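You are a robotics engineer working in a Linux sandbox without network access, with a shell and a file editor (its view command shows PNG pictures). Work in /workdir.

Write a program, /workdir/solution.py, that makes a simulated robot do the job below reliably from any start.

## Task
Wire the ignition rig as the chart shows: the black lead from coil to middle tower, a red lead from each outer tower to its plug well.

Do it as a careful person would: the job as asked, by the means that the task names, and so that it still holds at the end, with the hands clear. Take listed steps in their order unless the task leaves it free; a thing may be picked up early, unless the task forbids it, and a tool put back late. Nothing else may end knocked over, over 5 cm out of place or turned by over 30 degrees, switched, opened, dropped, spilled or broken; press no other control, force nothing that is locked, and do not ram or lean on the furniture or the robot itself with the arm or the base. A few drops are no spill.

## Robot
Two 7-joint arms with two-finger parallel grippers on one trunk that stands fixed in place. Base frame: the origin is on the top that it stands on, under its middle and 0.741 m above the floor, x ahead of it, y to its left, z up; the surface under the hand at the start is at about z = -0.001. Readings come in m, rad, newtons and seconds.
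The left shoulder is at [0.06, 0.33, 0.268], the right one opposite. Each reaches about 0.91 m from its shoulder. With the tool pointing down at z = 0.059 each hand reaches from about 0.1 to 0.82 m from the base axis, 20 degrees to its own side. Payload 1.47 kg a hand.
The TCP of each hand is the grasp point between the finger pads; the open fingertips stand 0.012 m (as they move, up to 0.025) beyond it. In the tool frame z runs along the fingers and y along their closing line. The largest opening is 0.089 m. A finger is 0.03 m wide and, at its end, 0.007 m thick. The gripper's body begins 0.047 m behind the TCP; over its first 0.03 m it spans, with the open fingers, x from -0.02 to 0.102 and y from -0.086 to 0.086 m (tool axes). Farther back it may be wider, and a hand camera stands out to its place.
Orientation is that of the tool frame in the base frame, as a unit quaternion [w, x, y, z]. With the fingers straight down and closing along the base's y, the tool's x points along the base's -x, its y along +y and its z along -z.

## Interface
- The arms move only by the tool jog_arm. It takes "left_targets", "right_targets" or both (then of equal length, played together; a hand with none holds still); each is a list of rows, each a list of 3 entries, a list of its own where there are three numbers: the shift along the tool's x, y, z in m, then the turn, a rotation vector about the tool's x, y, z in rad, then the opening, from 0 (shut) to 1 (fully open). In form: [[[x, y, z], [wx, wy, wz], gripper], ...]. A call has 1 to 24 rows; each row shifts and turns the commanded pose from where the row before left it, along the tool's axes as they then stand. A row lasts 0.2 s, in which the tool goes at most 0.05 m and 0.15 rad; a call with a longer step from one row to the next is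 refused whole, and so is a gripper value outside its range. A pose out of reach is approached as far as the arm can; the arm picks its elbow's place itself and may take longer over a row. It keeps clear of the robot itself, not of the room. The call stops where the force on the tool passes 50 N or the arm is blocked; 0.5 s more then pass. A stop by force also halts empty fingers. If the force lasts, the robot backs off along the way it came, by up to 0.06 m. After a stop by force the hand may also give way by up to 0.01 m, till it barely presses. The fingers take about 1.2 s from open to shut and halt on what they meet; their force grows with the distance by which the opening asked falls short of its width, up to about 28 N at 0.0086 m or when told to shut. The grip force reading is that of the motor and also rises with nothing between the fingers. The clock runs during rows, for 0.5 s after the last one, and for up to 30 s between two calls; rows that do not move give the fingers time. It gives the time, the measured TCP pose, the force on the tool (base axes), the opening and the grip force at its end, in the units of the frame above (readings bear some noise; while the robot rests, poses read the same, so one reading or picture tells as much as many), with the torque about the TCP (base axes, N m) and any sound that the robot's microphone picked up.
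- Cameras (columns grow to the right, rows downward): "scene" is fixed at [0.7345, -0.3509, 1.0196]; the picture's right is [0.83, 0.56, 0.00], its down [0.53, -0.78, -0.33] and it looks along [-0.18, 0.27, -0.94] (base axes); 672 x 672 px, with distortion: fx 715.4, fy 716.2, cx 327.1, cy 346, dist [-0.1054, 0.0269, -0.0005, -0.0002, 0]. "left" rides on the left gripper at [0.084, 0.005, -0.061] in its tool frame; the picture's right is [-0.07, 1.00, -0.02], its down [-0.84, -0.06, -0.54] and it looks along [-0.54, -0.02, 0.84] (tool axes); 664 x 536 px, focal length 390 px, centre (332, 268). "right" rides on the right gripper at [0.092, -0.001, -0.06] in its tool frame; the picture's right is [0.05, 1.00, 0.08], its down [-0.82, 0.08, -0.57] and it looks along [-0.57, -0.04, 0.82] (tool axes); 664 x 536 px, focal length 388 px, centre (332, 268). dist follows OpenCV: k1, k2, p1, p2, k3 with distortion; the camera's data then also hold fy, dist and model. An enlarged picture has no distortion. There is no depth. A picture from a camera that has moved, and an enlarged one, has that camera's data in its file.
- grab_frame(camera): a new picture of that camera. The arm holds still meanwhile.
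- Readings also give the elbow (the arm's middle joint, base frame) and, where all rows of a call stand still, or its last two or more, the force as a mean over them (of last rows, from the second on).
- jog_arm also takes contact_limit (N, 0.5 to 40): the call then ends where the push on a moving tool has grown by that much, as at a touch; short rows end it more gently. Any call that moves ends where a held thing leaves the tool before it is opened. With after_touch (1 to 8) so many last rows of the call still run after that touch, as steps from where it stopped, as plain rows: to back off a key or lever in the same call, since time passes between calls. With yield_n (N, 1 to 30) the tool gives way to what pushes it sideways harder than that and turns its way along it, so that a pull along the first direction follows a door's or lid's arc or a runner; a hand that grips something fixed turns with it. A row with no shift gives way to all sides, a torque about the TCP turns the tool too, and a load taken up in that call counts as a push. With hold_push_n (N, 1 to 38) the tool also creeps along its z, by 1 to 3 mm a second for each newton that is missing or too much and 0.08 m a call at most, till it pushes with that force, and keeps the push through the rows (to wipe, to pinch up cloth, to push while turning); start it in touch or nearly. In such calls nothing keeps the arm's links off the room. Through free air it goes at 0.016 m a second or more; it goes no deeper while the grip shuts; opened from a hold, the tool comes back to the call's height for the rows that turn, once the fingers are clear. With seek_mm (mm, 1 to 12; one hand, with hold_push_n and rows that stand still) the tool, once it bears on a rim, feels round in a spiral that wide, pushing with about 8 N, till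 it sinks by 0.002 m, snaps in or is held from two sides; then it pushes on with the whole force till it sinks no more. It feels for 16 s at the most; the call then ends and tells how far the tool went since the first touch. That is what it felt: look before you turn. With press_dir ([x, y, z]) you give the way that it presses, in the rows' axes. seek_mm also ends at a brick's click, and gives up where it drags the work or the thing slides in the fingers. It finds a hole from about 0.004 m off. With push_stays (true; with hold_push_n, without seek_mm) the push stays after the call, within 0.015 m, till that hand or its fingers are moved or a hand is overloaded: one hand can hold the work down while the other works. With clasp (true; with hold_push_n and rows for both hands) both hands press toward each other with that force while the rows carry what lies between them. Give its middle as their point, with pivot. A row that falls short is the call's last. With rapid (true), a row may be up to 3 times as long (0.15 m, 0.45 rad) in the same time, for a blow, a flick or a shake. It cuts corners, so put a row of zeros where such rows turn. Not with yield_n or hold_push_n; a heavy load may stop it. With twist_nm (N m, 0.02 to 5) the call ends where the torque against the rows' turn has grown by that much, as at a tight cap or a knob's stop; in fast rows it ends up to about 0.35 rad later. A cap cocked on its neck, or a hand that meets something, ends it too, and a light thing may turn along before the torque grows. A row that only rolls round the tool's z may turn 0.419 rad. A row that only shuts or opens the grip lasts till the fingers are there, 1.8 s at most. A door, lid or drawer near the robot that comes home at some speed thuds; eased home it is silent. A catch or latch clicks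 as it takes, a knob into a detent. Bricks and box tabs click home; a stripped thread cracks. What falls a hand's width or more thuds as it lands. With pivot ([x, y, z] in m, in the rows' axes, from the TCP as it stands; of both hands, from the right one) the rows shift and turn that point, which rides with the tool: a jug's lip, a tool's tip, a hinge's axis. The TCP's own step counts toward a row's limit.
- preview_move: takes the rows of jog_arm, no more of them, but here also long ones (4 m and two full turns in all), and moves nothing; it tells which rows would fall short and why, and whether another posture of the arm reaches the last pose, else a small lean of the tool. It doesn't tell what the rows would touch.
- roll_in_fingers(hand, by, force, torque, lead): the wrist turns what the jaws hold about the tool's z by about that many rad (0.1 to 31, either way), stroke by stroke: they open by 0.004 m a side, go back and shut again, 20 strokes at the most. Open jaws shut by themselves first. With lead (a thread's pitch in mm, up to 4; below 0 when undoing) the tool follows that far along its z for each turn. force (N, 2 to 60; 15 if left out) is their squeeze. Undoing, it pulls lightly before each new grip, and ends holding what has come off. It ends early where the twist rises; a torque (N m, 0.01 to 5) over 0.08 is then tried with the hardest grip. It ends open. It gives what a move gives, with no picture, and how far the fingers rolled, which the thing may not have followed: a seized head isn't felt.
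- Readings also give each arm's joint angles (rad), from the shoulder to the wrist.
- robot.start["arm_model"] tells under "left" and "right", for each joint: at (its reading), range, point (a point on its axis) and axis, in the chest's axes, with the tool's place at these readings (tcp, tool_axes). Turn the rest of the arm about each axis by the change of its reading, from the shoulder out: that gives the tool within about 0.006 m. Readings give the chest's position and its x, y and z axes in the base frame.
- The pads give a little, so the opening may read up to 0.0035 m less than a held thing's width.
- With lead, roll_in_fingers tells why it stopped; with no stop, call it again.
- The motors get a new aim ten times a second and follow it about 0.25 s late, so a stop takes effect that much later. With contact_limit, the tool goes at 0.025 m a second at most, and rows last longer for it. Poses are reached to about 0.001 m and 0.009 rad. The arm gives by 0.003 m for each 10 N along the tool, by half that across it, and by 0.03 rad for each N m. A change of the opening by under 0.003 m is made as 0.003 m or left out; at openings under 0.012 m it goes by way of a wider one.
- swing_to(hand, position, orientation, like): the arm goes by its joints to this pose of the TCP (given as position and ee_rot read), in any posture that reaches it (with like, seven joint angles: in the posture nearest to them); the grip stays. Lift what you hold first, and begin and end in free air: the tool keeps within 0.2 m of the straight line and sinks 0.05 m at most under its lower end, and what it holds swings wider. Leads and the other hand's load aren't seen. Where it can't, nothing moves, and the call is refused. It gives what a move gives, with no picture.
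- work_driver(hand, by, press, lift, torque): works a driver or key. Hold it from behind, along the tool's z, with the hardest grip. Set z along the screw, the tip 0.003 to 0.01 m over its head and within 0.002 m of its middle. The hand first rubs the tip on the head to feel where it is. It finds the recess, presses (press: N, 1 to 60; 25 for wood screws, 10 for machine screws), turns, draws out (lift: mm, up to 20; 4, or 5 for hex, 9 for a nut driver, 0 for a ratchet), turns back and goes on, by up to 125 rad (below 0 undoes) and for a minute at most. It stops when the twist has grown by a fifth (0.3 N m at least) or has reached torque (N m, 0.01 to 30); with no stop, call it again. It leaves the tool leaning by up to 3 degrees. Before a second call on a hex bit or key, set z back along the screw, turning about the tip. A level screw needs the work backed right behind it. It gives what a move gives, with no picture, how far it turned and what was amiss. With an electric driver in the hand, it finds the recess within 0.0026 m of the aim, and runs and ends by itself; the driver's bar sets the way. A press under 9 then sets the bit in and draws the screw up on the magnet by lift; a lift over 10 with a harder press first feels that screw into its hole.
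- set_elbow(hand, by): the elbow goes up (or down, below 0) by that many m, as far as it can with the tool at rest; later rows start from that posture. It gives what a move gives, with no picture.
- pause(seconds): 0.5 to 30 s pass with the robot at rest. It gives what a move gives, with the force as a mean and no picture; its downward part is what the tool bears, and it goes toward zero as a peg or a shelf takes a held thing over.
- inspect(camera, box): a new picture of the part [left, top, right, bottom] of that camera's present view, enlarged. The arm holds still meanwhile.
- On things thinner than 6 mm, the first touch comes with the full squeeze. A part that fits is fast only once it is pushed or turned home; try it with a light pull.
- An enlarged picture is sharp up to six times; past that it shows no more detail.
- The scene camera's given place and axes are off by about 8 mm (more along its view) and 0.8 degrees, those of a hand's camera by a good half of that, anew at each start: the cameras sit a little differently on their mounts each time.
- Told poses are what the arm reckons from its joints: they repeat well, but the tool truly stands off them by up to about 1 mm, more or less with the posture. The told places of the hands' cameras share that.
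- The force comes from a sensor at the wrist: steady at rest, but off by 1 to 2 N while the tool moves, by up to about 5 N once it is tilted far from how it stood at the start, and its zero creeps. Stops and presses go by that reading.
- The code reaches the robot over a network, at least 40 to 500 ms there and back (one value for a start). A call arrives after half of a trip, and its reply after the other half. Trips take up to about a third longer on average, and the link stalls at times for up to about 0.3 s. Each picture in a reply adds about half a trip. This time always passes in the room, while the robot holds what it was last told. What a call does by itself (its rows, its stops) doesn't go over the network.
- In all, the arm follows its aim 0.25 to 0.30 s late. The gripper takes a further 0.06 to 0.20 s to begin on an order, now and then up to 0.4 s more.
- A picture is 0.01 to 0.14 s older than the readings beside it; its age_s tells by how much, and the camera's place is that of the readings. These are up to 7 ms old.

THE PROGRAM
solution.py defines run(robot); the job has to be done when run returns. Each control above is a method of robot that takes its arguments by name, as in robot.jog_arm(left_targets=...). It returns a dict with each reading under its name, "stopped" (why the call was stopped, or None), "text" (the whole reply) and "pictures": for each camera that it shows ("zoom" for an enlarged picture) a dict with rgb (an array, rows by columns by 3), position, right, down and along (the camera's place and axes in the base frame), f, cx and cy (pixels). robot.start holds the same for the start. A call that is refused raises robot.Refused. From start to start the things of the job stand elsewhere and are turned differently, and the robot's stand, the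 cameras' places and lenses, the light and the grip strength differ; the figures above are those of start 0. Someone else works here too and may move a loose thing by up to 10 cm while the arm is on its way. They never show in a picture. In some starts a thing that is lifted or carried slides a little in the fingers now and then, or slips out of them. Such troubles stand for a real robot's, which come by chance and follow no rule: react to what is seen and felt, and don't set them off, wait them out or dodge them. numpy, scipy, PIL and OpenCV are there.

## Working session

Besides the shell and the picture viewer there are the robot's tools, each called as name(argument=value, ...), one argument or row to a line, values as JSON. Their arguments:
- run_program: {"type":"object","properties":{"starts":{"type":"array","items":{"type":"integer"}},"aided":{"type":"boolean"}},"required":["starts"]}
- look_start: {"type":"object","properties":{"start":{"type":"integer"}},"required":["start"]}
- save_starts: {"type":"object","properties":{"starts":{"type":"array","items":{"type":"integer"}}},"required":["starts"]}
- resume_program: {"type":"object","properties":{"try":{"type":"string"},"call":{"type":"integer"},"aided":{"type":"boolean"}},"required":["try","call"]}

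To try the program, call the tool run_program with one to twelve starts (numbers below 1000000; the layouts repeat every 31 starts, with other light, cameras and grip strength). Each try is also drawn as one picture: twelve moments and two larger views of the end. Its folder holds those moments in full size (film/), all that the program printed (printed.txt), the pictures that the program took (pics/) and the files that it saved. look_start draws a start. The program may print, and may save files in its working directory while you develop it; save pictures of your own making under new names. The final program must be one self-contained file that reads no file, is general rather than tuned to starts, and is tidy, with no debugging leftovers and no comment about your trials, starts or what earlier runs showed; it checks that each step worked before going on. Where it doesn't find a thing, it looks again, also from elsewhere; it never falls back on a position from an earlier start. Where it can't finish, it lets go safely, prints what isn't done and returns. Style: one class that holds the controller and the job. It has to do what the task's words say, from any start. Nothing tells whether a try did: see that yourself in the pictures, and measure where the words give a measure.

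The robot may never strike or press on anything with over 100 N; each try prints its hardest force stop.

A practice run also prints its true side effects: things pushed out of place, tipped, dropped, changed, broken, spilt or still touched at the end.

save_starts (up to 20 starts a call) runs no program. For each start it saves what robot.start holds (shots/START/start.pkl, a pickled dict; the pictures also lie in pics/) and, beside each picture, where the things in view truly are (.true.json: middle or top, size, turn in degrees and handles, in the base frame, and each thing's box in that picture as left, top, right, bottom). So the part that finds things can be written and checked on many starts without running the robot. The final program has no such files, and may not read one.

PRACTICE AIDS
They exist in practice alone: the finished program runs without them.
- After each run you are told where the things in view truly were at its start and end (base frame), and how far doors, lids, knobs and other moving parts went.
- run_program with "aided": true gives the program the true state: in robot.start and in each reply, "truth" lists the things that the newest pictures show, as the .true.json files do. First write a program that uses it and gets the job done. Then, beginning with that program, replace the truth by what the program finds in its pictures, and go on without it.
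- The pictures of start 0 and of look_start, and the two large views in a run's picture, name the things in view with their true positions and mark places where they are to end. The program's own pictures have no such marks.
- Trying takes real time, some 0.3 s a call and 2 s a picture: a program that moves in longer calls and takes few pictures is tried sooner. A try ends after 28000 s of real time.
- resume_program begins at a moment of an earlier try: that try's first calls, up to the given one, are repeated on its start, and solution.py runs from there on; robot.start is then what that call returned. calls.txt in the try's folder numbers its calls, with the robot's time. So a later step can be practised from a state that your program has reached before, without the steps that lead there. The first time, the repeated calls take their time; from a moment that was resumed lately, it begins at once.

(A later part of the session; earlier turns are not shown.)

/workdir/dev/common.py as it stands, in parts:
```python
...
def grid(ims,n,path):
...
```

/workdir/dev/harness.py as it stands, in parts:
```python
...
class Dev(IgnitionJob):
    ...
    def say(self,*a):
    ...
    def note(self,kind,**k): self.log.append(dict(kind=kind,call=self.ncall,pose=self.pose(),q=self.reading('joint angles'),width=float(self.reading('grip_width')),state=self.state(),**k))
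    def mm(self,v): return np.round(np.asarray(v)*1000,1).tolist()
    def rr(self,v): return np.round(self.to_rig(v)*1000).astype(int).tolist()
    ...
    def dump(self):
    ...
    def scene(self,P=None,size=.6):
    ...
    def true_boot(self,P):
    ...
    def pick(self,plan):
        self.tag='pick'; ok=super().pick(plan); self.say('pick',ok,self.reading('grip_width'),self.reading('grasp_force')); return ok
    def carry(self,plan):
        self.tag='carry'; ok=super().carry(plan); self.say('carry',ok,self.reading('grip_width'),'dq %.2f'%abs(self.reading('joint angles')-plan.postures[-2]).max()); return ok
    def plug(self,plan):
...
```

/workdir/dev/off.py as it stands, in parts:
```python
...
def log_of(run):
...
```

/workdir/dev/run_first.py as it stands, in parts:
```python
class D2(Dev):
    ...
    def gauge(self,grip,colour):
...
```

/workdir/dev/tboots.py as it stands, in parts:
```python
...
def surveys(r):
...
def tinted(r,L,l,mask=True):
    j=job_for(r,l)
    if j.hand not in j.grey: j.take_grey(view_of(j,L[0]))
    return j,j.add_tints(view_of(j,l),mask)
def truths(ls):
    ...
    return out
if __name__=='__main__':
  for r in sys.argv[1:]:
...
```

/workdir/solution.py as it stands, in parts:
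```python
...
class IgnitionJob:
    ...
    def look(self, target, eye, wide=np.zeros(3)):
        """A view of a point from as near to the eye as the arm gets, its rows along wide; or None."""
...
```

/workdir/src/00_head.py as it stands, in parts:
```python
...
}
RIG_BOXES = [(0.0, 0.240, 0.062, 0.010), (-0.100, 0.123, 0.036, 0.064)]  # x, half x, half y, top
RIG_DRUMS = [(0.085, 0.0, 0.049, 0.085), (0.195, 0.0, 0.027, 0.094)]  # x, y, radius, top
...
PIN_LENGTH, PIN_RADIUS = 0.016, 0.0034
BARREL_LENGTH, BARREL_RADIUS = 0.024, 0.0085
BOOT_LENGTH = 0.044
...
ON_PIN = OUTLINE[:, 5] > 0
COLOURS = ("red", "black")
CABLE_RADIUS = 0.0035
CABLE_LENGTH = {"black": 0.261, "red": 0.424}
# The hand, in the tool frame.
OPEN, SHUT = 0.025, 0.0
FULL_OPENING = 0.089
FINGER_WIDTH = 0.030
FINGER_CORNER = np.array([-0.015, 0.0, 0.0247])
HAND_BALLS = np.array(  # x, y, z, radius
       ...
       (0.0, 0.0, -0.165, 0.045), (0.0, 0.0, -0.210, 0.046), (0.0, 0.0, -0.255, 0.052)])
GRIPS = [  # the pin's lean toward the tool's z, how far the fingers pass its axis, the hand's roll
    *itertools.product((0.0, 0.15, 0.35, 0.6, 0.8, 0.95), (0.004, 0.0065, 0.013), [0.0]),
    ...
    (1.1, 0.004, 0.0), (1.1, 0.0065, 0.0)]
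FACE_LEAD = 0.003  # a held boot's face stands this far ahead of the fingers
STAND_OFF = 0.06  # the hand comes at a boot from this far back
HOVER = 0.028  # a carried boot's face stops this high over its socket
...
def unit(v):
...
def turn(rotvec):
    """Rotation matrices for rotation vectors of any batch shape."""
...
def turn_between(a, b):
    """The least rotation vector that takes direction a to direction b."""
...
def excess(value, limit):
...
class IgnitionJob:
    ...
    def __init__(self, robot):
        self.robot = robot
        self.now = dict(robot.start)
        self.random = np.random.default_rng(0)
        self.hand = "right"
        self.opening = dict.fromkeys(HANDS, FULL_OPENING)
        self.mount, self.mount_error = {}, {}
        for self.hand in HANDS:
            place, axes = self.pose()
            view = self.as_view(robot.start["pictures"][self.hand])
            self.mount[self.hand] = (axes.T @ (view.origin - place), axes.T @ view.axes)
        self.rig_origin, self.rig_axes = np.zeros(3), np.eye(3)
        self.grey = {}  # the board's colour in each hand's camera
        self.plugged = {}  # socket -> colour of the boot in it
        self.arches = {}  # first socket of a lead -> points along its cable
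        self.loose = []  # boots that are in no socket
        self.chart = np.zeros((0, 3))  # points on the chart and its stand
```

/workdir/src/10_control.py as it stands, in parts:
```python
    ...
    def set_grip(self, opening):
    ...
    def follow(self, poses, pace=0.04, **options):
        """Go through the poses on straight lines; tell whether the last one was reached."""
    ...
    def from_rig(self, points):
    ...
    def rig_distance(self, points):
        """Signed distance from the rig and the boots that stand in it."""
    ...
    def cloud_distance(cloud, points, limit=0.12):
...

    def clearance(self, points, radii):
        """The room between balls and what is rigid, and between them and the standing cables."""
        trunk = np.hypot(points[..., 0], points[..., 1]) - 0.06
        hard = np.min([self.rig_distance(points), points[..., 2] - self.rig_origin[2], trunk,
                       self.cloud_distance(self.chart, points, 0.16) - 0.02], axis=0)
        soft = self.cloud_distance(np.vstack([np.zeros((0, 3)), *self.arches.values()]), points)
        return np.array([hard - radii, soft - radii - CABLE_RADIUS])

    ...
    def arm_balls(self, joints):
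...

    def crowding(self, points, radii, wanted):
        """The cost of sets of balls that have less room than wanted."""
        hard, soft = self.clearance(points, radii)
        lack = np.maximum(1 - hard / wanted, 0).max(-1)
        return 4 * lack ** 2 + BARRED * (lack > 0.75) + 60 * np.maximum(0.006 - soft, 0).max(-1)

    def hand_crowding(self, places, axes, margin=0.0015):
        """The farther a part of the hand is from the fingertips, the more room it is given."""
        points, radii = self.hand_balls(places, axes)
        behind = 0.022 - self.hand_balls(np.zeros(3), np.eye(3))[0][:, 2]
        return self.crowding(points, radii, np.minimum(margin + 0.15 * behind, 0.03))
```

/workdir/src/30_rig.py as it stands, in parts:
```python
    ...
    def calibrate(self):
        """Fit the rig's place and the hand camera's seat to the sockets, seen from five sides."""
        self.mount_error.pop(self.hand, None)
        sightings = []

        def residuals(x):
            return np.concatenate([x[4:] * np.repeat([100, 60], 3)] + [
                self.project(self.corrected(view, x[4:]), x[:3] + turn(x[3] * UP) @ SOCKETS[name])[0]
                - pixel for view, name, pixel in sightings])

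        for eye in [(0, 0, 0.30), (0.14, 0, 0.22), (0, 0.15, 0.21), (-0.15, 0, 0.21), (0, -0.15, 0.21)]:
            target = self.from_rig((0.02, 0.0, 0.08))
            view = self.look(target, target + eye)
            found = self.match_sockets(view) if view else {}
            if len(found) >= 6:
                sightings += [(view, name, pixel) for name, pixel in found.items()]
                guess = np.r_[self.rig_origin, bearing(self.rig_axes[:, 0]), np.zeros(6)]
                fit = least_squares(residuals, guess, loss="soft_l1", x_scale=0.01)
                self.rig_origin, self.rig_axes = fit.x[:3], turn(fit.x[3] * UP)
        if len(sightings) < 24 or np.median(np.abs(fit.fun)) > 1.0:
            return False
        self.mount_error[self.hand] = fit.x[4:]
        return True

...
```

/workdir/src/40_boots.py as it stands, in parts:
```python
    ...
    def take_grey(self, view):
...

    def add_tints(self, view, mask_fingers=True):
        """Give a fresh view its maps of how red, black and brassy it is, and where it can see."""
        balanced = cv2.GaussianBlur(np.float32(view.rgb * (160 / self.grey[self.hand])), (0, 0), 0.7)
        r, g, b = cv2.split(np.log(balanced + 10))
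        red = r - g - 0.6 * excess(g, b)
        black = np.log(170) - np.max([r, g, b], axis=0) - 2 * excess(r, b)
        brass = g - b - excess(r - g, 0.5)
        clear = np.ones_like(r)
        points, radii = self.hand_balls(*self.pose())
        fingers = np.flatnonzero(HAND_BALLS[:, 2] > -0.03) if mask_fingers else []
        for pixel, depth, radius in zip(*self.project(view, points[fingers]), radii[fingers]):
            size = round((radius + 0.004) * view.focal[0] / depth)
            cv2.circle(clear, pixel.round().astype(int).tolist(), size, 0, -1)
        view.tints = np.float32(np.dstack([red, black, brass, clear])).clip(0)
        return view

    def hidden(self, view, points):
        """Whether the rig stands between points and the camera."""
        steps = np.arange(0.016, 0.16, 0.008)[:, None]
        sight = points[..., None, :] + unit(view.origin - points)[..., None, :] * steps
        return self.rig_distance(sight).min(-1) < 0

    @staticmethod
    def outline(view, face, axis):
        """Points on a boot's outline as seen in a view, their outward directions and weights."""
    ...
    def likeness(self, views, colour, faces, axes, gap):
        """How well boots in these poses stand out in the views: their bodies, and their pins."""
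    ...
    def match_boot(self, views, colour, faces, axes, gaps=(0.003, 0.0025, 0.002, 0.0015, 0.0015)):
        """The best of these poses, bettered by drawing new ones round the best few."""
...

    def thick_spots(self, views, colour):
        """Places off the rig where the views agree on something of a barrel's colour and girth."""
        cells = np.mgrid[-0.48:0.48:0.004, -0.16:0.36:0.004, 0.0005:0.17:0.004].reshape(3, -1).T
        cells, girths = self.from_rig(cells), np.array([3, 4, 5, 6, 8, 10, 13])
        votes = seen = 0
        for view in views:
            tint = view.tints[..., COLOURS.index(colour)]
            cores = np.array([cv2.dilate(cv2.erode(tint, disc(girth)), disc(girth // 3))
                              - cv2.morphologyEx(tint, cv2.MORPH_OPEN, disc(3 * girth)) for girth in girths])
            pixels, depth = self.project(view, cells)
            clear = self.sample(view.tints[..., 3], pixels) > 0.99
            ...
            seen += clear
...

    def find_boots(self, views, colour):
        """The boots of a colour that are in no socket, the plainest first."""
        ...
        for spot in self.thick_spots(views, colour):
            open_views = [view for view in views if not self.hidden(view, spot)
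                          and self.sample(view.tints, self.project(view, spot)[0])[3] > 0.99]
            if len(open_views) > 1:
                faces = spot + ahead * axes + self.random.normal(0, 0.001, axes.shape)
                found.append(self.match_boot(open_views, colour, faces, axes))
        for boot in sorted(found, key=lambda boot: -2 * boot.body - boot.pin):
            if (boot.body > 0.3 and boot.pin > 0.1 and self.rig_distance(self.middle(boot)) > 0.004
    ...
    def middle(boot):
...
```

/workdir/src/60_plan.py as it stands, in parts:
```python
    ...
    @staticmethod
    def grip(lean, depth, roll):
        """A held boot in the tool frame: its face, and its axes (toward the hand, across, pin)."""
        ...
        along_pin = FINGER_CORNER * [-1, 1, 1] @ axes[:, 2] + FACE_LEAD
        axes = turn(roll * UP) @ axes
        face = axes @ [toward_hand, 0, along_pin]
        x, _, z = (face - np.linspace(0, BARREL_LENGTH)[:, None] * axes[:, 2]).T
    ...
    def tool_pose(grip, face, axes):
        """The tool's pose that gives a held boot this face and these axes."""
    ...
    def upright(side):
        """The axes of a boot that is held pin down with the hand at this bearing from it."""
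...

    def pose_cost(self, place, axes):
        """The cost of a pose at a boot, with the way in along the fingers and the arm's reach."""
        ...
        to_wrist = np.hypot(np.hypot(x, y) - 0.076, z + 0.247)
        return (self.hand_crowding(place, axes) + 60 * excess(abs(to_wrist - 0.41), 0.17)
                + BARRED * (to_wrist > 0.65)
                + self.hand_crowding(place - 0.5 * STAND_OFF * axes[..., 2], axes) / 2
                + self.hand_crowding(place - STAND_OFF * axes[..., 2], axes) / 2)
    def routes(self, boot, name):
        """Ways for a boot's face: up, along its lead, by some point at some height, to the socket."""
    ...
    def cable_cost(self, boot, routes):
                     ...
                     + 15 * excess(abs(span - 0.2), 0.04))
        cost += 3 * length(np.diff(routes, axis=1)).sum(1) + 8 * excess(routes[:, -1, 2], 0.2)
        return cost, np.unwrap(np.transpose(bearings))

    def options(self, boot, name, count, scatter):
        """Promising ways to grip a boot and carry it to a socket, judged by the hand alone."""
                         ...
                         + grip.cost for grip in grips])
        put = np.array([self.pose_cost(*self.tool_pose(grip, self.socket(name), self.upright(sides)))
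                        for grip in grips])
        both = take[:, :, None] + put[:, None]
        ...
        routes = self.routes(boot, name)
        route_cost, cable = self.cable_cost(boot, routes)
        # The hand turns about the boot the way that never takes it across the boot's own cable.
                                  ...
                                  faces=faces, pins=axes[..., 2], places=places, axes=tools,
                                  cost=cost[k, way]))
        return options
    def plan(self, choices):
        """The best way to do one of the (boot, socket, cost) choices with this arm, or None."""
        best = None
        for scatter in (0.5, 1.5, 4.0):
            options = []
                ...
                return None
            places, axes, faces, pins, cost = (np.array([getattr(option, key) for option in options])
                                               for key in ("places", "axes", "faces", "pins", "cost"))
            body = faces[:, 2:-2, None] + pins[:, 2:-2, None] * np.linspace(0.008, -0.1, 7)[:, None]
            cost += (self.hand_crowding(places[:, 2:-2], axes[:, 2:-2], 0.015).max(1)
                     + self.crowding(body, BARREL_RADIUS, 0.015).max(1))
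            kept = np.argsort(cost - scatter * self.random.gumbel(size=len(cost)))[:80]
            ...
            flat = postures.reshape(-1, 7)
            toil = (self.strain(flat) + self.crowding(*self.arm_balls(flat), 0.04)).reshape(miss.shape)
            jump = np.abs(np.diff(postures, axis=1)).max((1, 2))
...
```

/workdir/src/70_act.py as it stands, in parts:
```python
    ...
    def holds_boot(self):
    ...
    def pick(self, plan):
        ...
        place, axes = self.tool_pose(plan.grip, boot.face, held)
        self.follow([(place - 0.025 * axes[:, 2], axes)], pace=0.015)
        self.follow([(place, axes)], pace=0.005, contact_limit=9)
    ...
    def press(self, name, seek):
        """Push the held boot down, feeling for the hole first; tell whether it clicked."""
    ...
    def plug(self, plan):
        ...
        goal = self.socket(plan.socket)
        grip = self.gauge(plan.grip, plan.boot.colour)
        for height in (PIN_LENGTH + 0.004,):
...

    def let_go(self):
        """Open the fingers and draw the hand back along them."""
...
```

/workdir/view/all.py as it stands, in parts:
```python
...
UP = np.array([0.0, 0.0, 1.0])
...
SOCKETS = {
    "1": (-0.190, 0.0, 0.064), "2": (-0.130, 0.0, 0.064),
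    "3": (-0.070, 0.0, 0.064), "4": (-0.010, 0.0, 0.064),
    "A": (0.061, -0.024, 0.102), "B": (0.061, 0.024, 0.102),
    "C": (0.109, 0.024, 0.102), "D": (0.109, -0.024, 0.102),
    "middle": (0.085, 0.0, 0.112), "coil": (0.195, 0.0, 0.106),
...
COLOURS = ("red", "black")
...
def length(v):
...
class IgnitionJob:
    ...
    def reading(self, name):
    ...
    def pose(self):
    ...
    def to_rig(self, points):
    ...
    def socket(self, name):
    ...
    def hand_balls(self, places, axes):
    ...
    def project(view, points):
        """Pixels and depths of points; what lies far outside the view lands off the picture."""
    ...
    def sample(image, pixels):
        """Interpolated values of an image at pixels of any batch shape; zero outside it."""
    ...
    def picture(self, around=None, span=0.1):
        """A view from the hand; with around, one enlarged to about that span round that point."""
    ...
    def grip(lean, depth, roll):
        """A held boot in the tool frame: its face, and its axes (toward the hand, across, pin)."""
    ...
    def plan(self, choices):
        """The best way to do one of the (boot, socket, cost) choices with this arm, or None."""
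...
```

View /workdir/view/m.png

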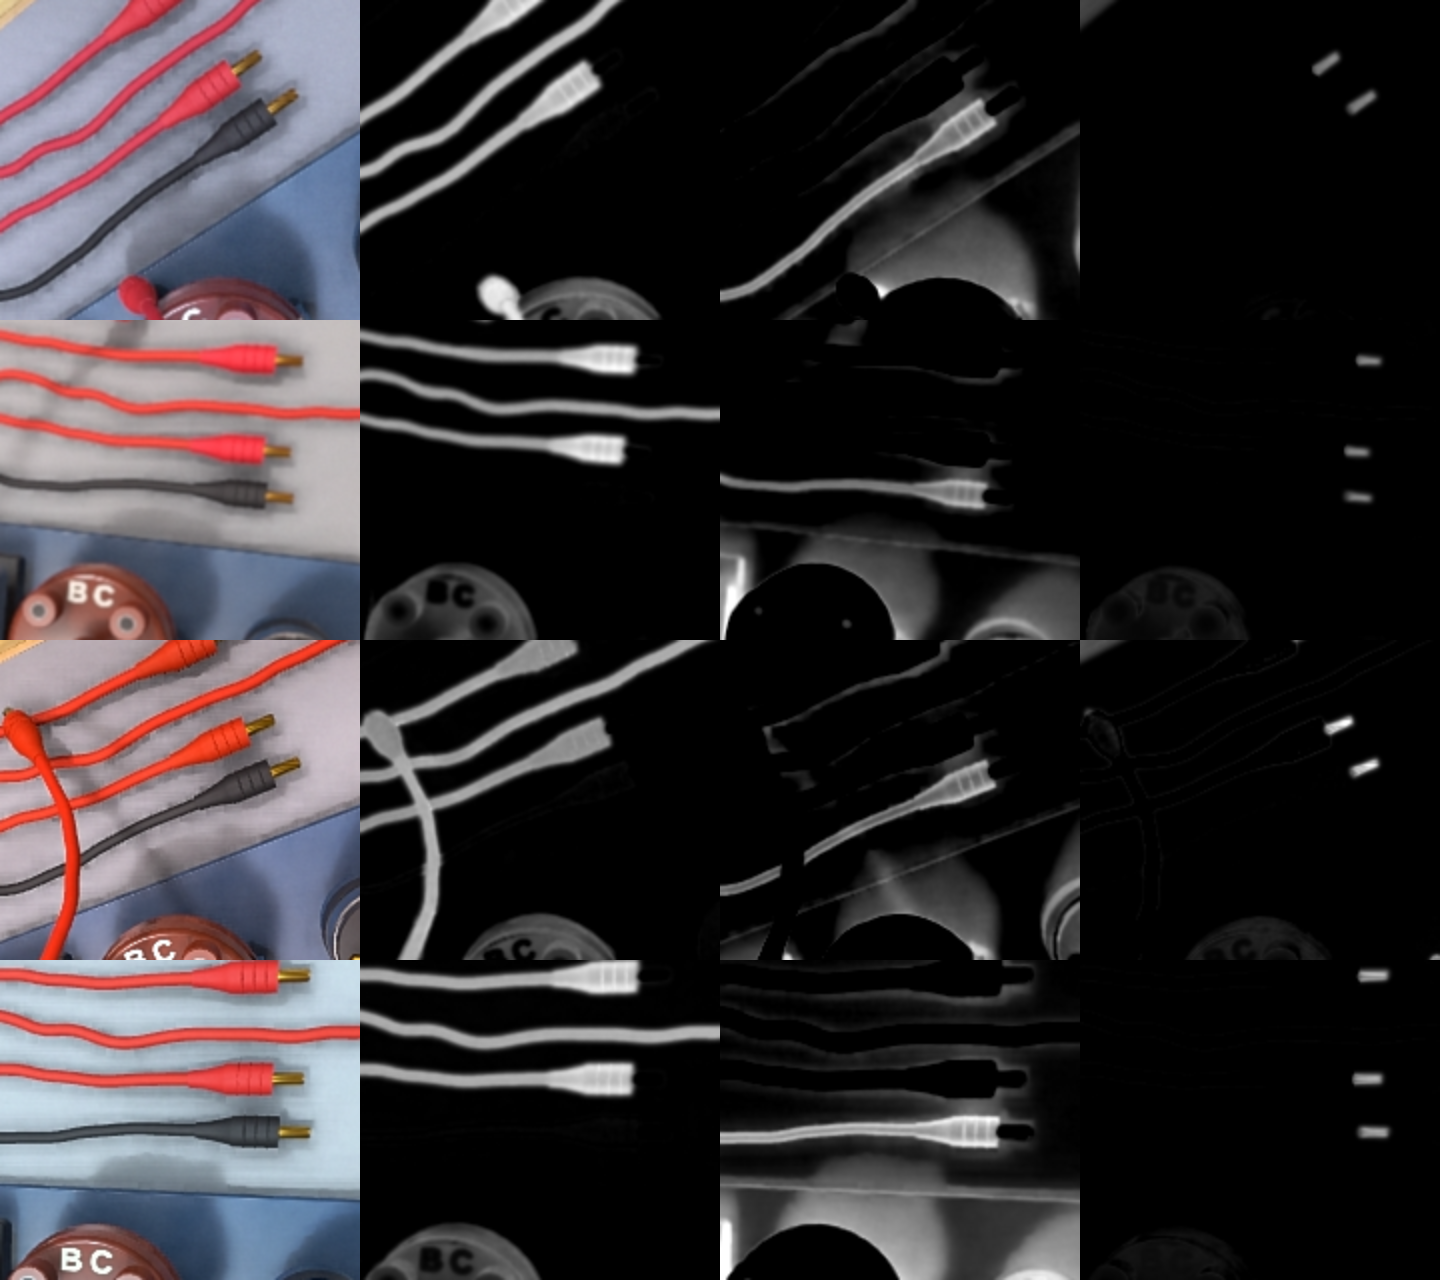

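```bash
cd /workdir && sed -i 's/black = np.log(170) - np.max(\[r, g, b\], axis=0) - 2 \* excess(r, b)/black = np.log(190) - np.max([r, g, b], axis=0) - 2 * excess(abs(r - b), 0.12)/' src/40_boots.py && cd dev && python - <<'EOF'
s=open('tboots.py').read()
a=s.index("if __name__")
s=s[:a]+'''def report(j,B,T,c):
    T=[t for t in T if t['name'].startswith(c) and min(length(t['centre']-j.socket(n)-.012*UP) for n in SOCKETS)>.006]
    ok=[];bad=[];used=[]
    for b in B:
        t=min(T,key=lambda t:length(t['centre']-j.middle(b))) if T else None; e=length(t['centre']-j.middle(b))*1000 if T else 99
        if e<6: ok.append('%.2f/%.2f:%.1f'%(b.body,b.pin,e)+('(t%d %d)'%(t['tilt'],np.degrees(np.arccos(-b.axis[2]))) if t['tilt']<85 else '')); used.append(t)
        else: bad.append('%.2f/%.2f%s'%(b.body,b.pin,(j.to_rig(j.middle(b))*1000).round().astype(int).tolist()))
    print('  ',c,*ok,'| FALSE' if bad else '',*bad[:4],*['| MISS %s t%d'%((j.to_rig(np.array(t['centre']))*1000).round(),t['tilt']) for t in T if t not in used])
if __name__=='__main__':
  for r in sys.argv[1:]:
    r,*sel=r.split(':'); L,SS=surveys(r)
    for ls in [SS[int(i)] for i in sel[0].split(',')] if sel else SS:
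        js,vs=zip(*[tinted(r,L,l) for l in ls]); j=js[-1]; T=truths(ls); print(r,ls[0]['call'])
        for c in COLOURS: report(j,j.find_boots(vs,c),T,c)
'''
open('tboots.py','w').write(s)
EOF
python tboots.py 011_start{1,2,12,9}:0,2
```

```text
011_start1 22
   red 0.91/0.75:0.8 0.90/0.70:0.9 0.88/0.74:1.3 0.86/0.66:1.2 0.85/0.49:2.1 0.84/0.49:1.6 0.84/0.44:2.0 0.83/0.44:2.4 | FALSE 0.60/0.21[248, 189, 80]
   black 0.84/0.74:1.7 0.84/0.65:0.9 | FALSE 0.48/0.53[-347, -56, 191] 0.32/0.31[-156, 98, 89] 0.32/0.13[-409, 26, 6]
011_start1 71
   red 0.90/0.77:0.9 0.89/0.73:1.5 0.84/0.68:2.2 0.86/0.56:1.3 0.85/0.55:0.9 0.85/0.44:2.0 0.73/0.52:1.6(t17 14) | FALSE 0.42/0.25[70, -80, 73] 0.39/0.19[88, 35, 136]
   black 0.84/0.74:1.8 0.84/0.65:1.4 | FALSE 0.35/0.58[-355, -63, 189] 0.34/0.49[-367, -77, 179]
011_start2 22
   red 0.88/0.66:1.2 0.87/0.65:0.7 0.87/0.62:2.1 0.86/0.60:2.5 0.85/0.54:1.4 0.84/0.53:1.8 0.83/0.52:2.1 0.84/0.46:1.1 
   black 0.76/0.62:1.6 0.71/0.51:3.7 | FALSE 0.44/0.16[156, 102, 20] 0.30/0.41[402, -70, -2]
011_start2 71
   red 0.84/0.73:2.5 0.86/0.70:1.6 0.87/0.61:2.1 0.85/0.57:1.6 0.82/0.57:1.7 0.81/0.50:2.1(t36 32) 0.82/0.47:2.3 
   black 0.77/0.55:1.6 0.74/0.62:2.3 
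011_start12 22
   red 0.81/0.89:1.1 0.80/0.85:1.4 0.77/0.88:0.6 0.76/0.82:4.1 0.79/0.71:2.7 0.75/0.78:2.4 0.73/0.75:2.7 0.71/0.66:4.2 | FALSE 0.41/0.34[344, 200, -6]
   black 0.89/0.83:1.2 0.67/0.79:5.2 | FALSE 0.53/0.22[153, 104, 20] 0.41/0.34[159, 96, 37] 0.34/0.34[36, 36, 94] 0.45/0.11[-410, 19, -1]
011_start12 71
   red 0.82/0.89:0.8 0.81/0.85:1.7 0.81/0.84:1.3 0.78/0.87:2.1 0.78/0.71:1.6 0.77/0.72:3.1 0.56/0.86:0.6(t46 44) | FALSE 0.42/0.26[-27, -104, 124]
   black 0.89/0.80:1.1 0.81/0.86:0.8 | FALSE 0.53/0.12[33, 30, 76] 0.46/0.23[-154, 108, 28] 0.38/0.39[159, 96, 40] 0.37/0.36[-157, 97, 84]
011_start9 22
   red 0.91/0.81:0.9 0.92/0.77:1.9 0.90/0.80:1.1 0.91/0.73:1.7 0.88/0.70:0.9 0.86/0.71:0.6 0.82/0.48:2.2 0.82/0.35:3.8 
   black 0.88/0.79:1.5 0.88/0.73:2.2 | FALSE 0.55/0.18[431, -58, -1] 0.52/0.18[418, -43, 11] 0.53/0.11[402, -21, 27] 0.33/0.31[418, 15, 1]
011_start9 74
   red 0.90/0.82:0.6 0.90/0.81:1.0 0.82/0.84:1.4(t68 69) 0.88/0.71:1.5 0.86/0.71:2.8 0.84/0.33:1.5 0.76/0.38:2.6 | FALSE 0.60/0.16[-243, 165, 80] 0.45/0.25[-251, 129, -10]
   black 0.88/0.79:0.9 0.70/0.59:3.9 | FALSE 0.54/0.13[420, -45, 10] 0.54/0.10[410, -28, 21] 0.35/0.27[433, 10, -10] 0.39/0.18[352, 53, 60]
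```

```bash
cd /workdir && python - <<'EOF'
p='src/40_boots.py'; s=open(p).read()
s=s.replace('''    def thick_spots(''','''    def find_edges(self, view, colour, face, axis, reach):
        """For each point of the outline the nearest strong edge, and a weighted normal to it."""
        points, outward, weight = self.outline(view, face, axis)
        pixels, depth = self.project(view, points)
        normals = unit(self.project(view, points + 0.001 * outward)[0] - pixels)
        span = max(reach * view.focal[0] / depth.mean(), 2.0)
        offsets = np.linspace(-1, 1, 41)
        lines = pixels[:, None] + span * offsets[:, None] * normals[:, None]
        inner, outer = (lines + way * max(0.8, span / 8) * normals[:, None] for way in (-1, 1))
        step = self.sample(view.tints, inner) - self.sample(view.tints, outer)
        step = np.where(ON_PIN[:, None], step[..., 2], step[..., COLOURS.index(colour)])
        strength = length(self.sample(view.smooth, inner) - self.sample(view.smooth, outer))
        strength *= (1 - 0.4 * offsets ** 2) * np.clip(0.4 + 20 * step, 0.2, 1)
        peak = excess(strength, 0.7 * strength.max(1, keepdims=True)) + 1e-9
        peak *= abs(offsets - offsets[strength.argmax(1), None]) < 0.4
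        edges = (peak[..., None] * lines).sum(1) / peak.sum(1, keepdims=True)
        weight = weight * np.tanh(strength.max(1) / 12) * (self.sample(view.tints, pixels)[:, 3] > 0.99)
        return edges, normals / (0.2 * span), weight

    def refine_boot(self, views, boot, freedom):
        """Fit the outline to the edges. Each row of freedom is a likely shift and tilt of the boot."""
        def posed(x):
            return boot.face + (x @ freedom)[:3], unit(boot.axis + (x @ freedom)[3:])

        def residuals(x):
            parts = [x]
            for view, (edges, normals, weight) in zip(views, found):
                off = ((self.project(view, self.outline(view, *posed(x))[0])[0] - edges) * normals).sum(1)
                parts.append(weight * off / np.sqrt(1 + off ** 2 / 4))
            return np.concatenate(parts)

        x = np.zeros(len(freedom))
        for reach in (0.002, 0.001, 0.0005, 0.0003):
            found = [self.find_edges(view, boot.colour, *posed(x), reach) for view in views]
            x = least_squares(residuals, x, method="lm", ftol=1e-4).x
        face, axis = posed(x)
        body, pin = self.likeness(views, boot.colour, face[None], axis[None], 0.0015)[:, 0]
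        return Record(**{**vars(boot), "face": face, "axis": axis, "body": body, "pin": pin})

    def thick_spots(''')
s=s.replace('''        balanced = cv2.GaussianBlur(np.float32(view.rgb * (160 / self.grey[self.hand])), (0, 0), 0.7)
        r, g, b = cv2.split(np.log(balanced + 10))''','''        view.smooth = cv2.GaussianBlur(np.float32(view.rgb * (160 / self.grey[self.hand])), (0, 0), 0.7)
        r, g, b = cv2.split(np.log(view.smooth + 10))''')
s=s.replace('''                found.append(self.match_boot(open_views, colour, faces, axes))
''','''                boot = self.match_boot(open_views, colour, faces, axes)
                if boot.body > 0.35:
                    found.append(self.refine_boot(open_views, boot, ANY_WAY))
''')
s+='''    def gauge(self, grip, colour):
        """Measure how the boot sits between the fingers."""
        place, axes = self.pose()
        face, held = place + axes @ grip.face, axes @ grip.axes
        view = self.add_tints(self.picture(face - 0.008 * held[:, 2], 0.075), mask_fingers=False)
        return self.fit_grip(view, grip, colour)

    def fit_grip(self, view, grip, colour):
        place, axes = self.pose()
        held = axes @ grip.axes
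        freedom = np.hstack([IN_FINGERS[:, :3] @ held.T, IN_FINGERS[:, 3:] @ held.T])
        drawn = self.random.normal(size=(1500, len(freedom))) @ freedom
        boot = self.match_boot([view], colour, place + axes @ grip.face + drawn[:, :3],
                               unit(held[:, 2] + drawn[:, 3:]), gaps=(0.002, 0.001, 0.0005))
        boot = self.refine_boot([view], boot, freedom)
        tilted = turn(turn_between(held[:, 2], boot.axis)) @ held
        return Record(face=axes.T @ (boot.face - place), axes=axes.T @ tilted, body=boot.body, pin=boot.pin)

'''
open(p,'w').write(s)
p='src/00_head.py'; s=open(p).read()
s=s.replace('''COLOURS =''','''ANY_WAY = np.diag([0.004] * 3 + [0.15] * 3)  # how far a roughly found boot may be shifted and tilted
IN_FINGERS = np.diag([0.003, 0.0007, 0.004, 0.08, 0.02, 0.0])[:5]  # the same for a held one
COLOURS =''')
open(p,'w').write(s)
EOF
cd dev; python tboots.py 011_start{1,2,12,9}:2; cat > tgauge.py <<'EOF'
from tboots import *
ims=[]
for r in sys.argv[1:]:
    A=log_of(r); L=[l for l in A if 'pic' in l]
    for l in A:
        if l.get('kind')=='plug': plan=l['plan']
        if l.get('tag')!='gauge': continue
        j,v=tinted(r,L,l,False); out=[]
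        for k in range(4):
            d=j.random.normal(size=5)@IN_FINGERS*(k>0)*[1,0,1,1,0,0]; G=plan.grip
            g0=Record(face=G.face+G.axes@d[:3],axes=G.axes@turn([0,d[3],0]))
            g=j.fit_grip(v,g0,plan.boot.colour)
            out.append('[%.1f %.1f %.1f] %.0f° %.2f/%.2f'%(*((g.face-G.face)@G.axes*1000),np.degrees((g.axes[:,2]@G.axes)[0]),g.body,g.pin))
            if k==0:
                p,R=j.pose(); im=v.rgb.copy()
                for q in j.project(v,j.outline(v,p+R@g.face,R@g.axes[:,2])[0])[0]: cv2.circle(im,q.round().astype(int).tolist(),2,(0,255,0),-1)
                ims.append(im[:,182:482])
        print(r,l['call'],plan.boot.colour,*out,sep=' | ')
common.grid(ims[:10],5,'../view/m.png')
EOF
python tgauge.py 011_start{1,2,12,9}
```

```text
011_start1 71
   red 0.90/0.77:0.9 0.89/0.73:1.4 0.88/0.65:1.0 0.86/0.54:1.3 0.84/0.56:1.1 0.85/0.42:1.4 0.71/0.48:1.6(t17 16) | FALSE 0.42/0.16[70, -79, 74] 0.36/0.18[88, 35, 137]
   black 0.84/0.74:1.9 0.85/0.64:1.1 | FALSE 0.35/0.46[-351, -58, 187] 0.32/0.11[-421, -88, -5]
011_start2 71
   red 0.88/0.68:1.1 0.87/0.65:0.9 0.87/0.56:1.6 0.86/0.54:1.3 0.84/0.48:1.7 0.81/0.51:1.3(t36 34) 0.84/0.38:1.2 
   black 0.78/0.63:0.3 0.78/0.51:1.2 
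011_start12 71
   red 0.83/0.88:0.8 0.81/0.87:0.9 0.82/0.83:1.4 0.81/0.85:0.8 0.81/0.75:1.2 0.80/0.74:0.7 0.57/0.85:1.1(t46 45) | FALSE 0.40/0.26[-27, -106, 123]
   black 0.89/0.80:0.9 0.81/0.85:0.7 | FALSE 0.43/0.21[-155, 110, 30] 0.36/0.35[-157, 98, 86] 0.35/0.31[159, 96, 43] 0.34/0.10[-97, 98, 93]
011_start9 74
   red 0.91/0.82:0.8 0.90/0.80:0.9 0.90/0.73:1.5 0.82/0.81:1.3(t68 67) 0.88/0.69:1.1 0.84/0.33:1.5 0.70/0.41:1.3 | FALSE 0.53/0.28[-244, 130, -2] 0.46/0.20[-240, 165, 78]
   black 0.88/0.79:1.0 0.88/0.73:1.4 | FALSE 0.41/0.14[419, -47, 9]
011_start1 | 60 | red | [0.8 0.7 4.1] 11° 0.70/-0.01 | [1.7 1.1 1.7] 8° 0.60/-0.02 | [0.6 0.4 4.2] 11° 0.75/-0.01 | [0.2 0.7 4.7] 11° 0.74/0.01
011_start2 | 60 | red | [-0.6 -0.2 1.1] -0° 0.82/0.78 | [-0.6 -0.2 1.2] -0° 0.82/0.78 | [-0.6 -0.2 1.2] -0° 0.82/0.78 | [-0.7 -0.2 1.2] -0° 0.82/0.78
011_start12 | 60 | red | [0.9 -0.1 0.3] -0° 0.81/0.80 | [0.8 -0.2 0.3] -0° 0.81/0.80 | [0.9 -0.2 0.3] -0° 0.81/0.80 | [0.9 -0.2 0.3] -0° 0.81/0.80
011_start9 | 63 | red | [-6.6 -0.6 2.8] 4° 0.81/0.77 | [-7.2 -0.6 3.1] 5° 0.82/0.77 | [-5.4 -0.5 2.4] 4° 0.81/0.76 | [-5.5 -0.5 2.5] 3° 0.81/0.76
```

View /workdir/view/m.png

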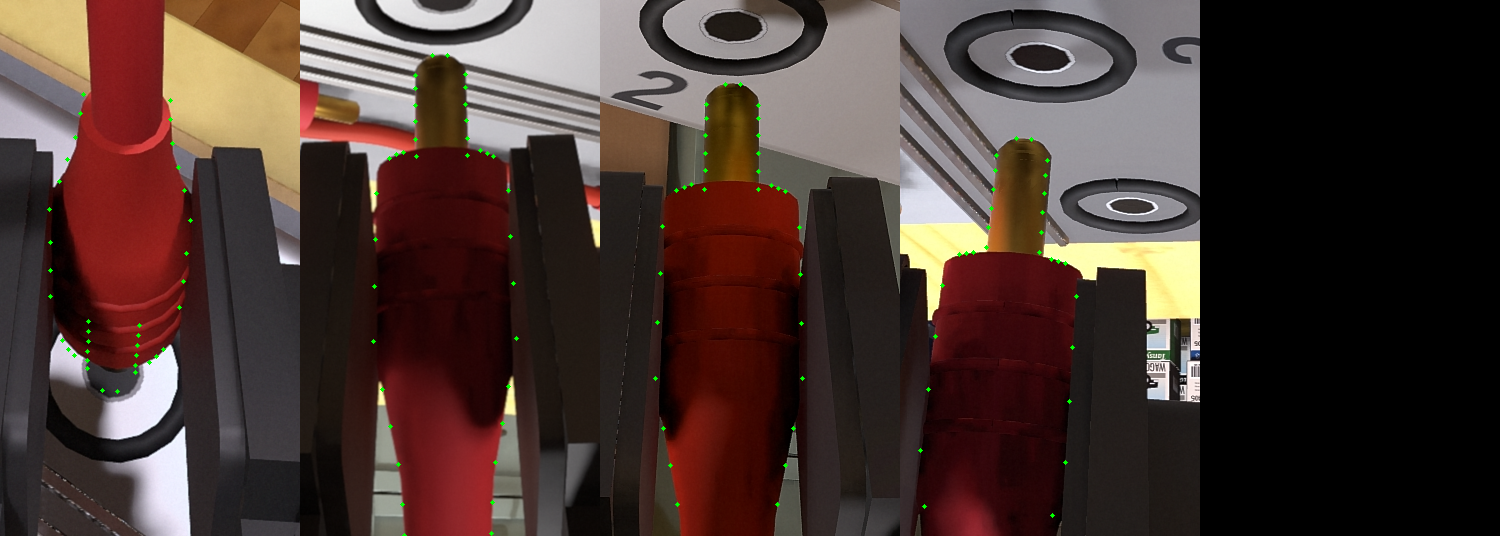

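```bash
cd /workdir && python - <<'EOF'
p='src/40_boots.py'; s=open(p).read()
a=s.index('        points, radii = self.hand_balls(*self.pose())'); b=s.index('        view.tints =')
s=s[:a]+'''        place, axes = self.pose()
        for side in (-1, 1):
            finger = (FINGER + [0, self.reading("grip_width") / 2, 0]) * [1, side, 1]
            corners = self.project(view, place + finger @ axes.T)[0]
            cv2.fillConvexPoly(clear, cv2.convexHull(np.int32(corners)), 0)
'''+s[b:]
s=s.replace(', mask_fingers=True','').replace(', mask_fingers=False','')
s=s.replace("weight = weight * np.tanh(strength.max(1) / 12) * (self.sample(view.tints, pixels)[:, 3] > 0.99)","""clear = self.sample(view.tints, lines)[..., 3].min(1) > 0.99
        weight = weight * clear * np.tanh(strength.max(1) / 12)""")
open(p,'w').write(s)
p='src/00_head.py'; s=open(p).read()
s=s.replace('FINGER_WIDTH = 0.030\n','''FINGER = np.array([(x, y, z) for x in (-0.016, 0.016)  # a hull round a finger, y from its pad
                   for y, z in [(-0.0007, 0.026), (0.013, 0.026), (0.036, -0.035), (-0.0007, -0.035)]])
''')
a=s.index('GRIPS = ['); b=s.index('FACE_LEAD =')
s=s[:a]+'''GRIPS = [  # the pin's lean from the tool's x toward its z, and how far the fingers pass its axis
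    *itertools.product((0.0, 0.15, 0.35, 0.6, 0.8, 0.95), (0.004, 0.0065, 0.013)),
    (1.1, 0.004), (1.1, 0.0065)]
'''+s[b:]
open(p,'w').write(s)
p='src/60_plan.py'; s=open(p).read()
s=s.replace('def grip(lean, depth, roll)','def grip(lean, depth)').replace('        axes = turn(roll * UP) @ axes\n','')
open(p,'w').write(s)
EOF
cd dev; sed -i 's/j.add_tints(view_of(j,l),mask)/j.add_tints(view_of(j,l))/' tboots.py; python tgauge.py 011_start{2,12,9}
```

```text
011_start2 | 60 | red | [-0.6 -0.2 1.1] -0° 0.73/0.78 | [-0.5 -0.2 1.1] -0° 0.73/0.78 | [-0.5 -0.2 1.1] -0° 0.73/0.78 | [-0.6 -0.2 1.1] -0° 0.73/0.78
011_start12 | 60 | red | [1.2 -0.1 0.2] -1° 0.70/0.80 | [1.2 -0.1 0.2] -1° 0.70/0.80 | [1.2 -0.1 0.2] -1° 0.70/0.80 | [1.2 -0.1 0.2] -1° 0.70/0.80
011_start9 | 63 | red | [-1.0 0.1 0.8] 1° 0.66/0.76 | [-2.1 -0.1 1.2] 1° 0.66/0.76 | [-3.4 -0.2 1.7] 2° 0.66/0.76 | [-0.7 0.1 0.7] 0° 0.66/0.76
```

```bash
cd /workdir && cat > src/50_leads.py <<'EOF'
    # ---------------------------------------------------------------- telling the leads apart

    def survey(self, eyes):
        self.views = []
        for eye in eyes:
            view = self.look(self.from_rig((0.3 * eye[0], 0.09, 0.08)), self.from_rig(eye), self.rig_axes[:, 0])
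            if view:
                self.views.append(self.add_tints(view))

    def seated(self, name):
        return Record(colour=self.plugged[name], face=self.socket(name), axis=-UP)

    @staticmethod
    def arch(first, second):
        """Points along the bow in which a cable stands between two boots."""
        t = np.linspace(0, 1, 60)[:, None]
        handle = np.linspace(0.02, 0.4, 40)[:, None, None]
        a, b = (boot.face - BOOT_LENGTH * boot.axis for boot in (first, second))
        bows = (a + (b - a) * t ** 2 * (3 - 2 * t)
                - 3 * handle * t * (1 - t) * ((1 - t) * first.axis + t * second.axis))
        return bows[abs(length(np.diff(bows, axis=1)).sum(1) - CABLE_LENGTH[first.colour]).argmin()]

    def free_ends(self, colour, tied):
        """The boots that may be plugged next: the end of the lead in socket tied, or else any."""
        boots = [boot for boot in self.find_boots(self.views, colour) if 2 * boot.body + boot.pin > 1.4]
        count = (2 if colour == "black" else 8) - list(self.plugged.values()).count(colour)
        single, paired = boots[:count], []
        span = CABLE_LENGTH[colour] + 2 * BOOT_LENGTH - 0.007

        def crook(pair):
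            a, b = pair
            line = a.face - b.face
            return abs(length(line) - span) / 0.1 + length(a.axis - unit(line)) + length(b.axis + unit(line))

        while len(single) > 1:
            a, b = min(itertools.combinations(single, 2), key=crook)
            if tied and crook((a, b)) > 0.9:
                break
            a.other_end, b.other_end = b.face, a.face
            paired += [a, b]
            single = [boot for boot in single if boot is not a and boot is not b]
        for boot in single:
            boot.tied = tied
            boot.other_end = self.socket(tied) if tied else boot.face - span * unit(boot.axis * [1, 1, 0])
        if tied:
            return [boot for boot in single if length(boot.face - boot.other_end) < span][:1]
        return paired + single

    def lies_flat(self, boot):
        return abs(self.to_rig(self.middle(boot))[2] - BARREL_RADIUS) < 0.003 and abs(boot.axis[2]) < 0.12

    def confirm(self, boot):
        """The boot as a close look shows it, or None if it is no longer there."""
        view = self.add_tints(self.picture(self.middle(boot), 0.11))
        drawn = self.random.normal(0, 0.5, (600, 6)) @ ANY_WAY
        near = self.match_boot([view], boot.colour, boot.face + drawn[:, :3], unit(boot.axis + drawn[:, 3:]))
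        if 2 * near.body + near.pin < 1.0:
            return None
        sight = unit(boot.face - view.origin)
        near.face += sight * ((boot.face - near.face) @ sight)
        near.axis = unit(near.axis + sight * ((boot.axis - near.axis) @ sight))
        near = self.refine_boot([view] + self.open_views(self.views, self.middle(boot)), near, ANY_WAY)
        if self.lies_flat(near):
            near.face[2], near.axis = self.rig_origin[2] + BARREL_RADIUS, unit(near.axis * [1, 1, 0])
            near = self.refine_boot([view], near, ANY_WAY[[0, 1, 3, 4]])
        return near if length(self.middle(near) - self.middle(boot)) < 0.008 else None

EOF
python - <<'EOF'
p='/workdir/src/40_boots.py'; s=open(p).read()
a=s.index('    def hidden('); b=s.index('    @staticmethod\n    def outline')
s=s[:a]+'''    def open_views(self, views, point):
        """The views that show a point, with neither the rig nor a finger in the way."""
        steps = np.arange(0.016, 0.16, 0.008)[:, None]
        return [view for view in views if self.sample(view.tints, self.project(view, point)[0])[3] > 0.99
                and self.rig_distance(point + steps * unit(view.origin - point)).min() > 0]

'''+s[b:]
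s=s.replace('''            open_views = [view for view in views if not self.hidden(view, spot)
                          and self.sample(view.tints, self.project(view, spot)[0])[3] > 0.99]
''','''            open_views = self.open_views(views, spot)
''')
open(p,'w').write(s)
p='/workdir/src/30_rig.py'; s=open(p).read()
s=s.replace('''                self.rig_origin, self.rig_axes = fit.x[:3], turn(fit.x[3] * UP)
''','''                self.rig_origin, self.rig_axes = fit.x[:3], turn(fit.x[3] * UP)
                if self.hand not in self.grey:
                    self.take_grey(view)
''')
open(p,'w').write(s)
p='/workdir/src/00_head.py'; s=open(p).read()
s=s.replace('OPEN, SHUT = 0.025, 0.0','WIDE, OPEN, NARROW, SHUT = 0.033, 0.025, 0.021, 0.0')
s=s.replace('        self.loose = []  # boots that are in no socket\n','        self.views = []  # of the latest survey\n')
s=s.replace('''RIG_BOXES =''','''SURVEYS = [  # sets of places from which the leads are looked at
    [(-0.16, 0.08, 0.52), (-0.13, 0.35, 0.40), (0.13, 0.35, 0.40), (0.16, 0.08, 0.52)],
    [(-0.28, 0.20, 0.42), (0.0, 0.38, 0.36), (0.28, 0.20, 0.42), (0.15, -0.22, 0.44), (-0.15, -0.22, 0.44)],
]
RIG_BOXES =''')
open(p,'w').write(s)
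p='/workdir/src/70_act.py'; s=open(p).read()
a=s.index('        self.follow([(place - 0.025 * axes'); b=s.index('    def carry(')
s=s[:a]+'''        opening = NARROW if self.lies_flat(boot) else WIDE
        self.opening[self.hand] = opening
        self.follow([(place - 0.025 * axes[:, 2], axes)], pace=0.015)
        for _ in range(4):
            self.follow([(place, axes)], pace=0.005, contact_limit=6)
            if length(self.pose()[0] - place) < 0.002:
                self.set_grip(SHUT)
                return self.holds_boot()
            self.set_grip(opening + 0.010)  # a finger rests on a neighbouring lead: push that aside
            self.set_grip(opening)
        return False

'''+s[b:]
a=s.index('        grip = self.gauge(plan.grip'); b=s.index('    def let_go(')
s=s[:a]+'''        upright = self.upright(plan.side)
        for seek in (5, 8, 10):
            grip = self.gauge(plan.grip, plan.boot.colour)
            self.follow([self.tool_pose(grip, goal + height * UP, upright)
                         for height in (HOVER, PIN_LENGTH + 0.004)], pace=0.01)
            if self.press(plan.socket, seek):
                return True
            self.follow([self.tool_pose(grip, goal + HOVER * UP, upright)], pace=0.005)
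            if not self.holds_boot():
                break
        return False

'''+s[b:]
open(p,'w').write(s)
p='/workdir/src/60_plan.py'; s=open(p).read()
s=s.replace("8 * excess(routes[:, -1, 2], 0.2)","(8 if boot.tied else 40) * excess(routes[:, -1, 2], 0.17)")
open(p,'w').write(s)
EOF
cat > src/80_job.py <<'EOF'
    # ---------------------------------------------------------------- the job

    def plug_one_end(self, colour, ends):
        tied = next((name for name in ends if name in self.plugged), None)
        for attempt in range(3):
            self.survey(SURVEYS[attempt % len(SURVEYS)])
            boots = self.free_ends(colour, tied)
            if tied and boots:
                self.arches[tied] = self.arch(self.seated(tied), boots[0])
            names = [name for name in ends if name != tied][:2 if colour == "black" else 1]
            plan = self.plan([(boot, name, 0.0) for boot in boots for name in names])
            if plan is None:
                continue
            done = self.pick(plan) and self.carry(plan) and self.plug(plan)
            self.let_go()
            if done:
                self.plugged[plan.socket] = colour
                other = self.seated(tied) if tied else Record(face=plan.landing, axis=-UP)
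                self.arches[tied or plan.socket] = self.arch(self.seated(plan.socket), other)
                return
        raise RuntimeError(f"the {colour} lead could not be plugged in")

    def work(self):
        self.find_rig()
        for colour, ends in [("black", ("coil", "middle")), ("red", ("D", "2")), ("red", ("A", "1")),
                             ("red", ("B", "3")), ("red", ("C", "4"))]:
            while any(name not in self.plugged for name in ends):
                self.plug_one_end(colour, ends)
EOF
python - <<'EOF'
p='/workdir/src/60_plan.py'; s=open(p).read()
s=s.replace("return cost, np.unwrap(np.transpose(bearings))","return cost, np.unwrap(np.transpose(bearings)), end")
s=s.replace("route_cost, cable = self","route_cost, cable, landings = self")
s=s.replace("cost=cost[k, way]))","landing=landings[way], cost=cost[k, way]))")
# own arch only counts while gripping
s=s.replace('''        best = None
        for scatter''','''        best = None
        for scatter''')
s=s.replace("def pose_cost(self, place, axes):","def pose_cost(self, place, axes, own=None):")
s=s.replace("self.hand_crowding(place, axes) +","self.hand_crowding(place, axes, own) +").replace("axes[..., 2], axes) / 2","axes[..., 2], axes, own) / 2")
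s=s.replace("self.upright(sides)))\n","self.upright(sides)), boot.tied)\n")
s=s.replace("axes[:, 2:-2], 0.015)","axes[:, 2:-2], own, 0.015)").replace("BARREL_RADIUS, 0.015)","BARREL_RADIUS, 0.015, own)").replace("self.arm_balls(flat), 0.04)","self.arm_balls(flat), 0.04, own)")
s=s.replace("            places, axes, faces, pins, cost =","            own = options[0].boot.tied\n            places, axes, faces, pins, cost =")
open(p,'w').write(s)
p='/workdir/src/10_control.py'; s=open(p).read()
s=s.replace("def clearance(self, points, radii):","def clearance(self, points, radii, own=None):")
s=s.replace("        soft = self.cloud_distance(np.vstack([np.zeros((0, 3)), *self.arches.values()]), points)","        cables = [arch for name, arch in self.arches.items() if name != own]\n        soft = self.cloud_distance(np.vstack([np.zeros((0, 3)), *cables]), points)")
s=s.replace("def crowding(self, points, radii, wanted):","def crowding(self, points, radii, wanted, own=None):").replace("hard, soft = self.clearance(points, radii)\n","hard, soft = self.clearance(points, radii, own)\n")
s=s.replace("def hand_crowding(self, places, axes, margin","def hand_crowding(self, places, axes, own=None, margin").replace("0.15 * behind, 0.03))","0.15 * behind, 0.03), own)")
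open(p,'w').write(s)
EOF
cat >> dev/harness.py <<'EOF'
    def survey(self,*a):
        self.tag='survey'; r=super().survey(*a); self.dump(); return r
    def free_ends(self,colour,tied):
        B=super().free_ends(colour,tied)
        self.say('free',colour,tied,len(B),*[(self.rr(self.middle(b)),'t%d'%np.degrees(np.arccos(-b.axis[2])),'%.2f/%.2f'%(b.body,b.pin)) for b in B if tied or not self.lies_flat(b)],'TRUE',[(x['name'][0],self.rr(np.array(x['centre'])),x['tilt']) for x in self.now.get('truth') or [] if 'boot' in x['name'] and 2<x['tilt']<87])
        return B
    def confirm(self,boot):
        self.tag='confirm'; self.note('confirm',boot=boot); b=super().confirm(boot); t=self.true_boot(boot.face); self.tag='pick'
        self.say('confirm',b and ('moved',self.mm(self.middle(b)-self.middle(boot)),'%.2f/%.2f'%(b.body,b.pin),'t%d'%np.degrees(np.arccos(-b.axis[2]))),t and ('err',self.mm(self.middle(b or boot)-t['centre']),t['tilt'])); return b
    def gauge(self,grip,colour):
        self.tag='gauge'; g=super().gauge(grip,colour); p,R=self.pose(); t=self.true_boot(p); self.tag='plug'
        self.say('gauge',g and (self.mm((g.face-grip.face)@grip.axes),'%.0fdeg %.2f/%.2f'%(np.degrees((g.axes[:,2]@grip.axes)[0]),g.body,g.pin)),t and g and ('err',self.mm((g.face-.012*g.axes[:,2]-R.T@(t['centre']-p))@grip.axes),'tilt',t['tilt'])); return g
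    def let_go(self,*a,**k):
        r=super().let_go(*a,**k); self.scene(); return r
EOF
cat > dev/run_full.py <<'EOF'
class D2(Dev):
    def find_rig(self):
        super().find_rig()
        self.chart=self.from_rig(np.array([*itertools.product(np.arange(-.3,.22,.03),[.5,.55],np.arange(0,.27,.03))]))
def run(robot):
    j=D2(robot)
    try: j.work()
    except RuntimeError as e: j.say('FAILED',e); print(e)
    finally: j.dump()
EOF
cat src/*.py dev/harness.py dev/run_full.py > solution.py; cd dev; python tplan.py 2>&1 | grep -v '^    \[' | head -8
```

```text
010_start1 [ 0.539 -0.26   0.003] [ 0.06  -0.33   0.268]
coil boot [-172.    96.     8.5] cost 9.37 lean 20  gc 2.6 side -120 keys [[-52.0, 96.0, 186.0], [54.0, -20.0, 186.0], [175.0, -35.0, 186.0]] rollz -0.14
   t 1.0
None
   t 1.1
middle boot [-172.    96.     8.5] cost 8.65 lean 46  gc 2.5 side -165 keys [[-52.0, 96.0, 157.0], [16.0, 48.0, 157.0], [46.0, -10.0, 157.0]] rollz -0.14
   t 0.4
None
```

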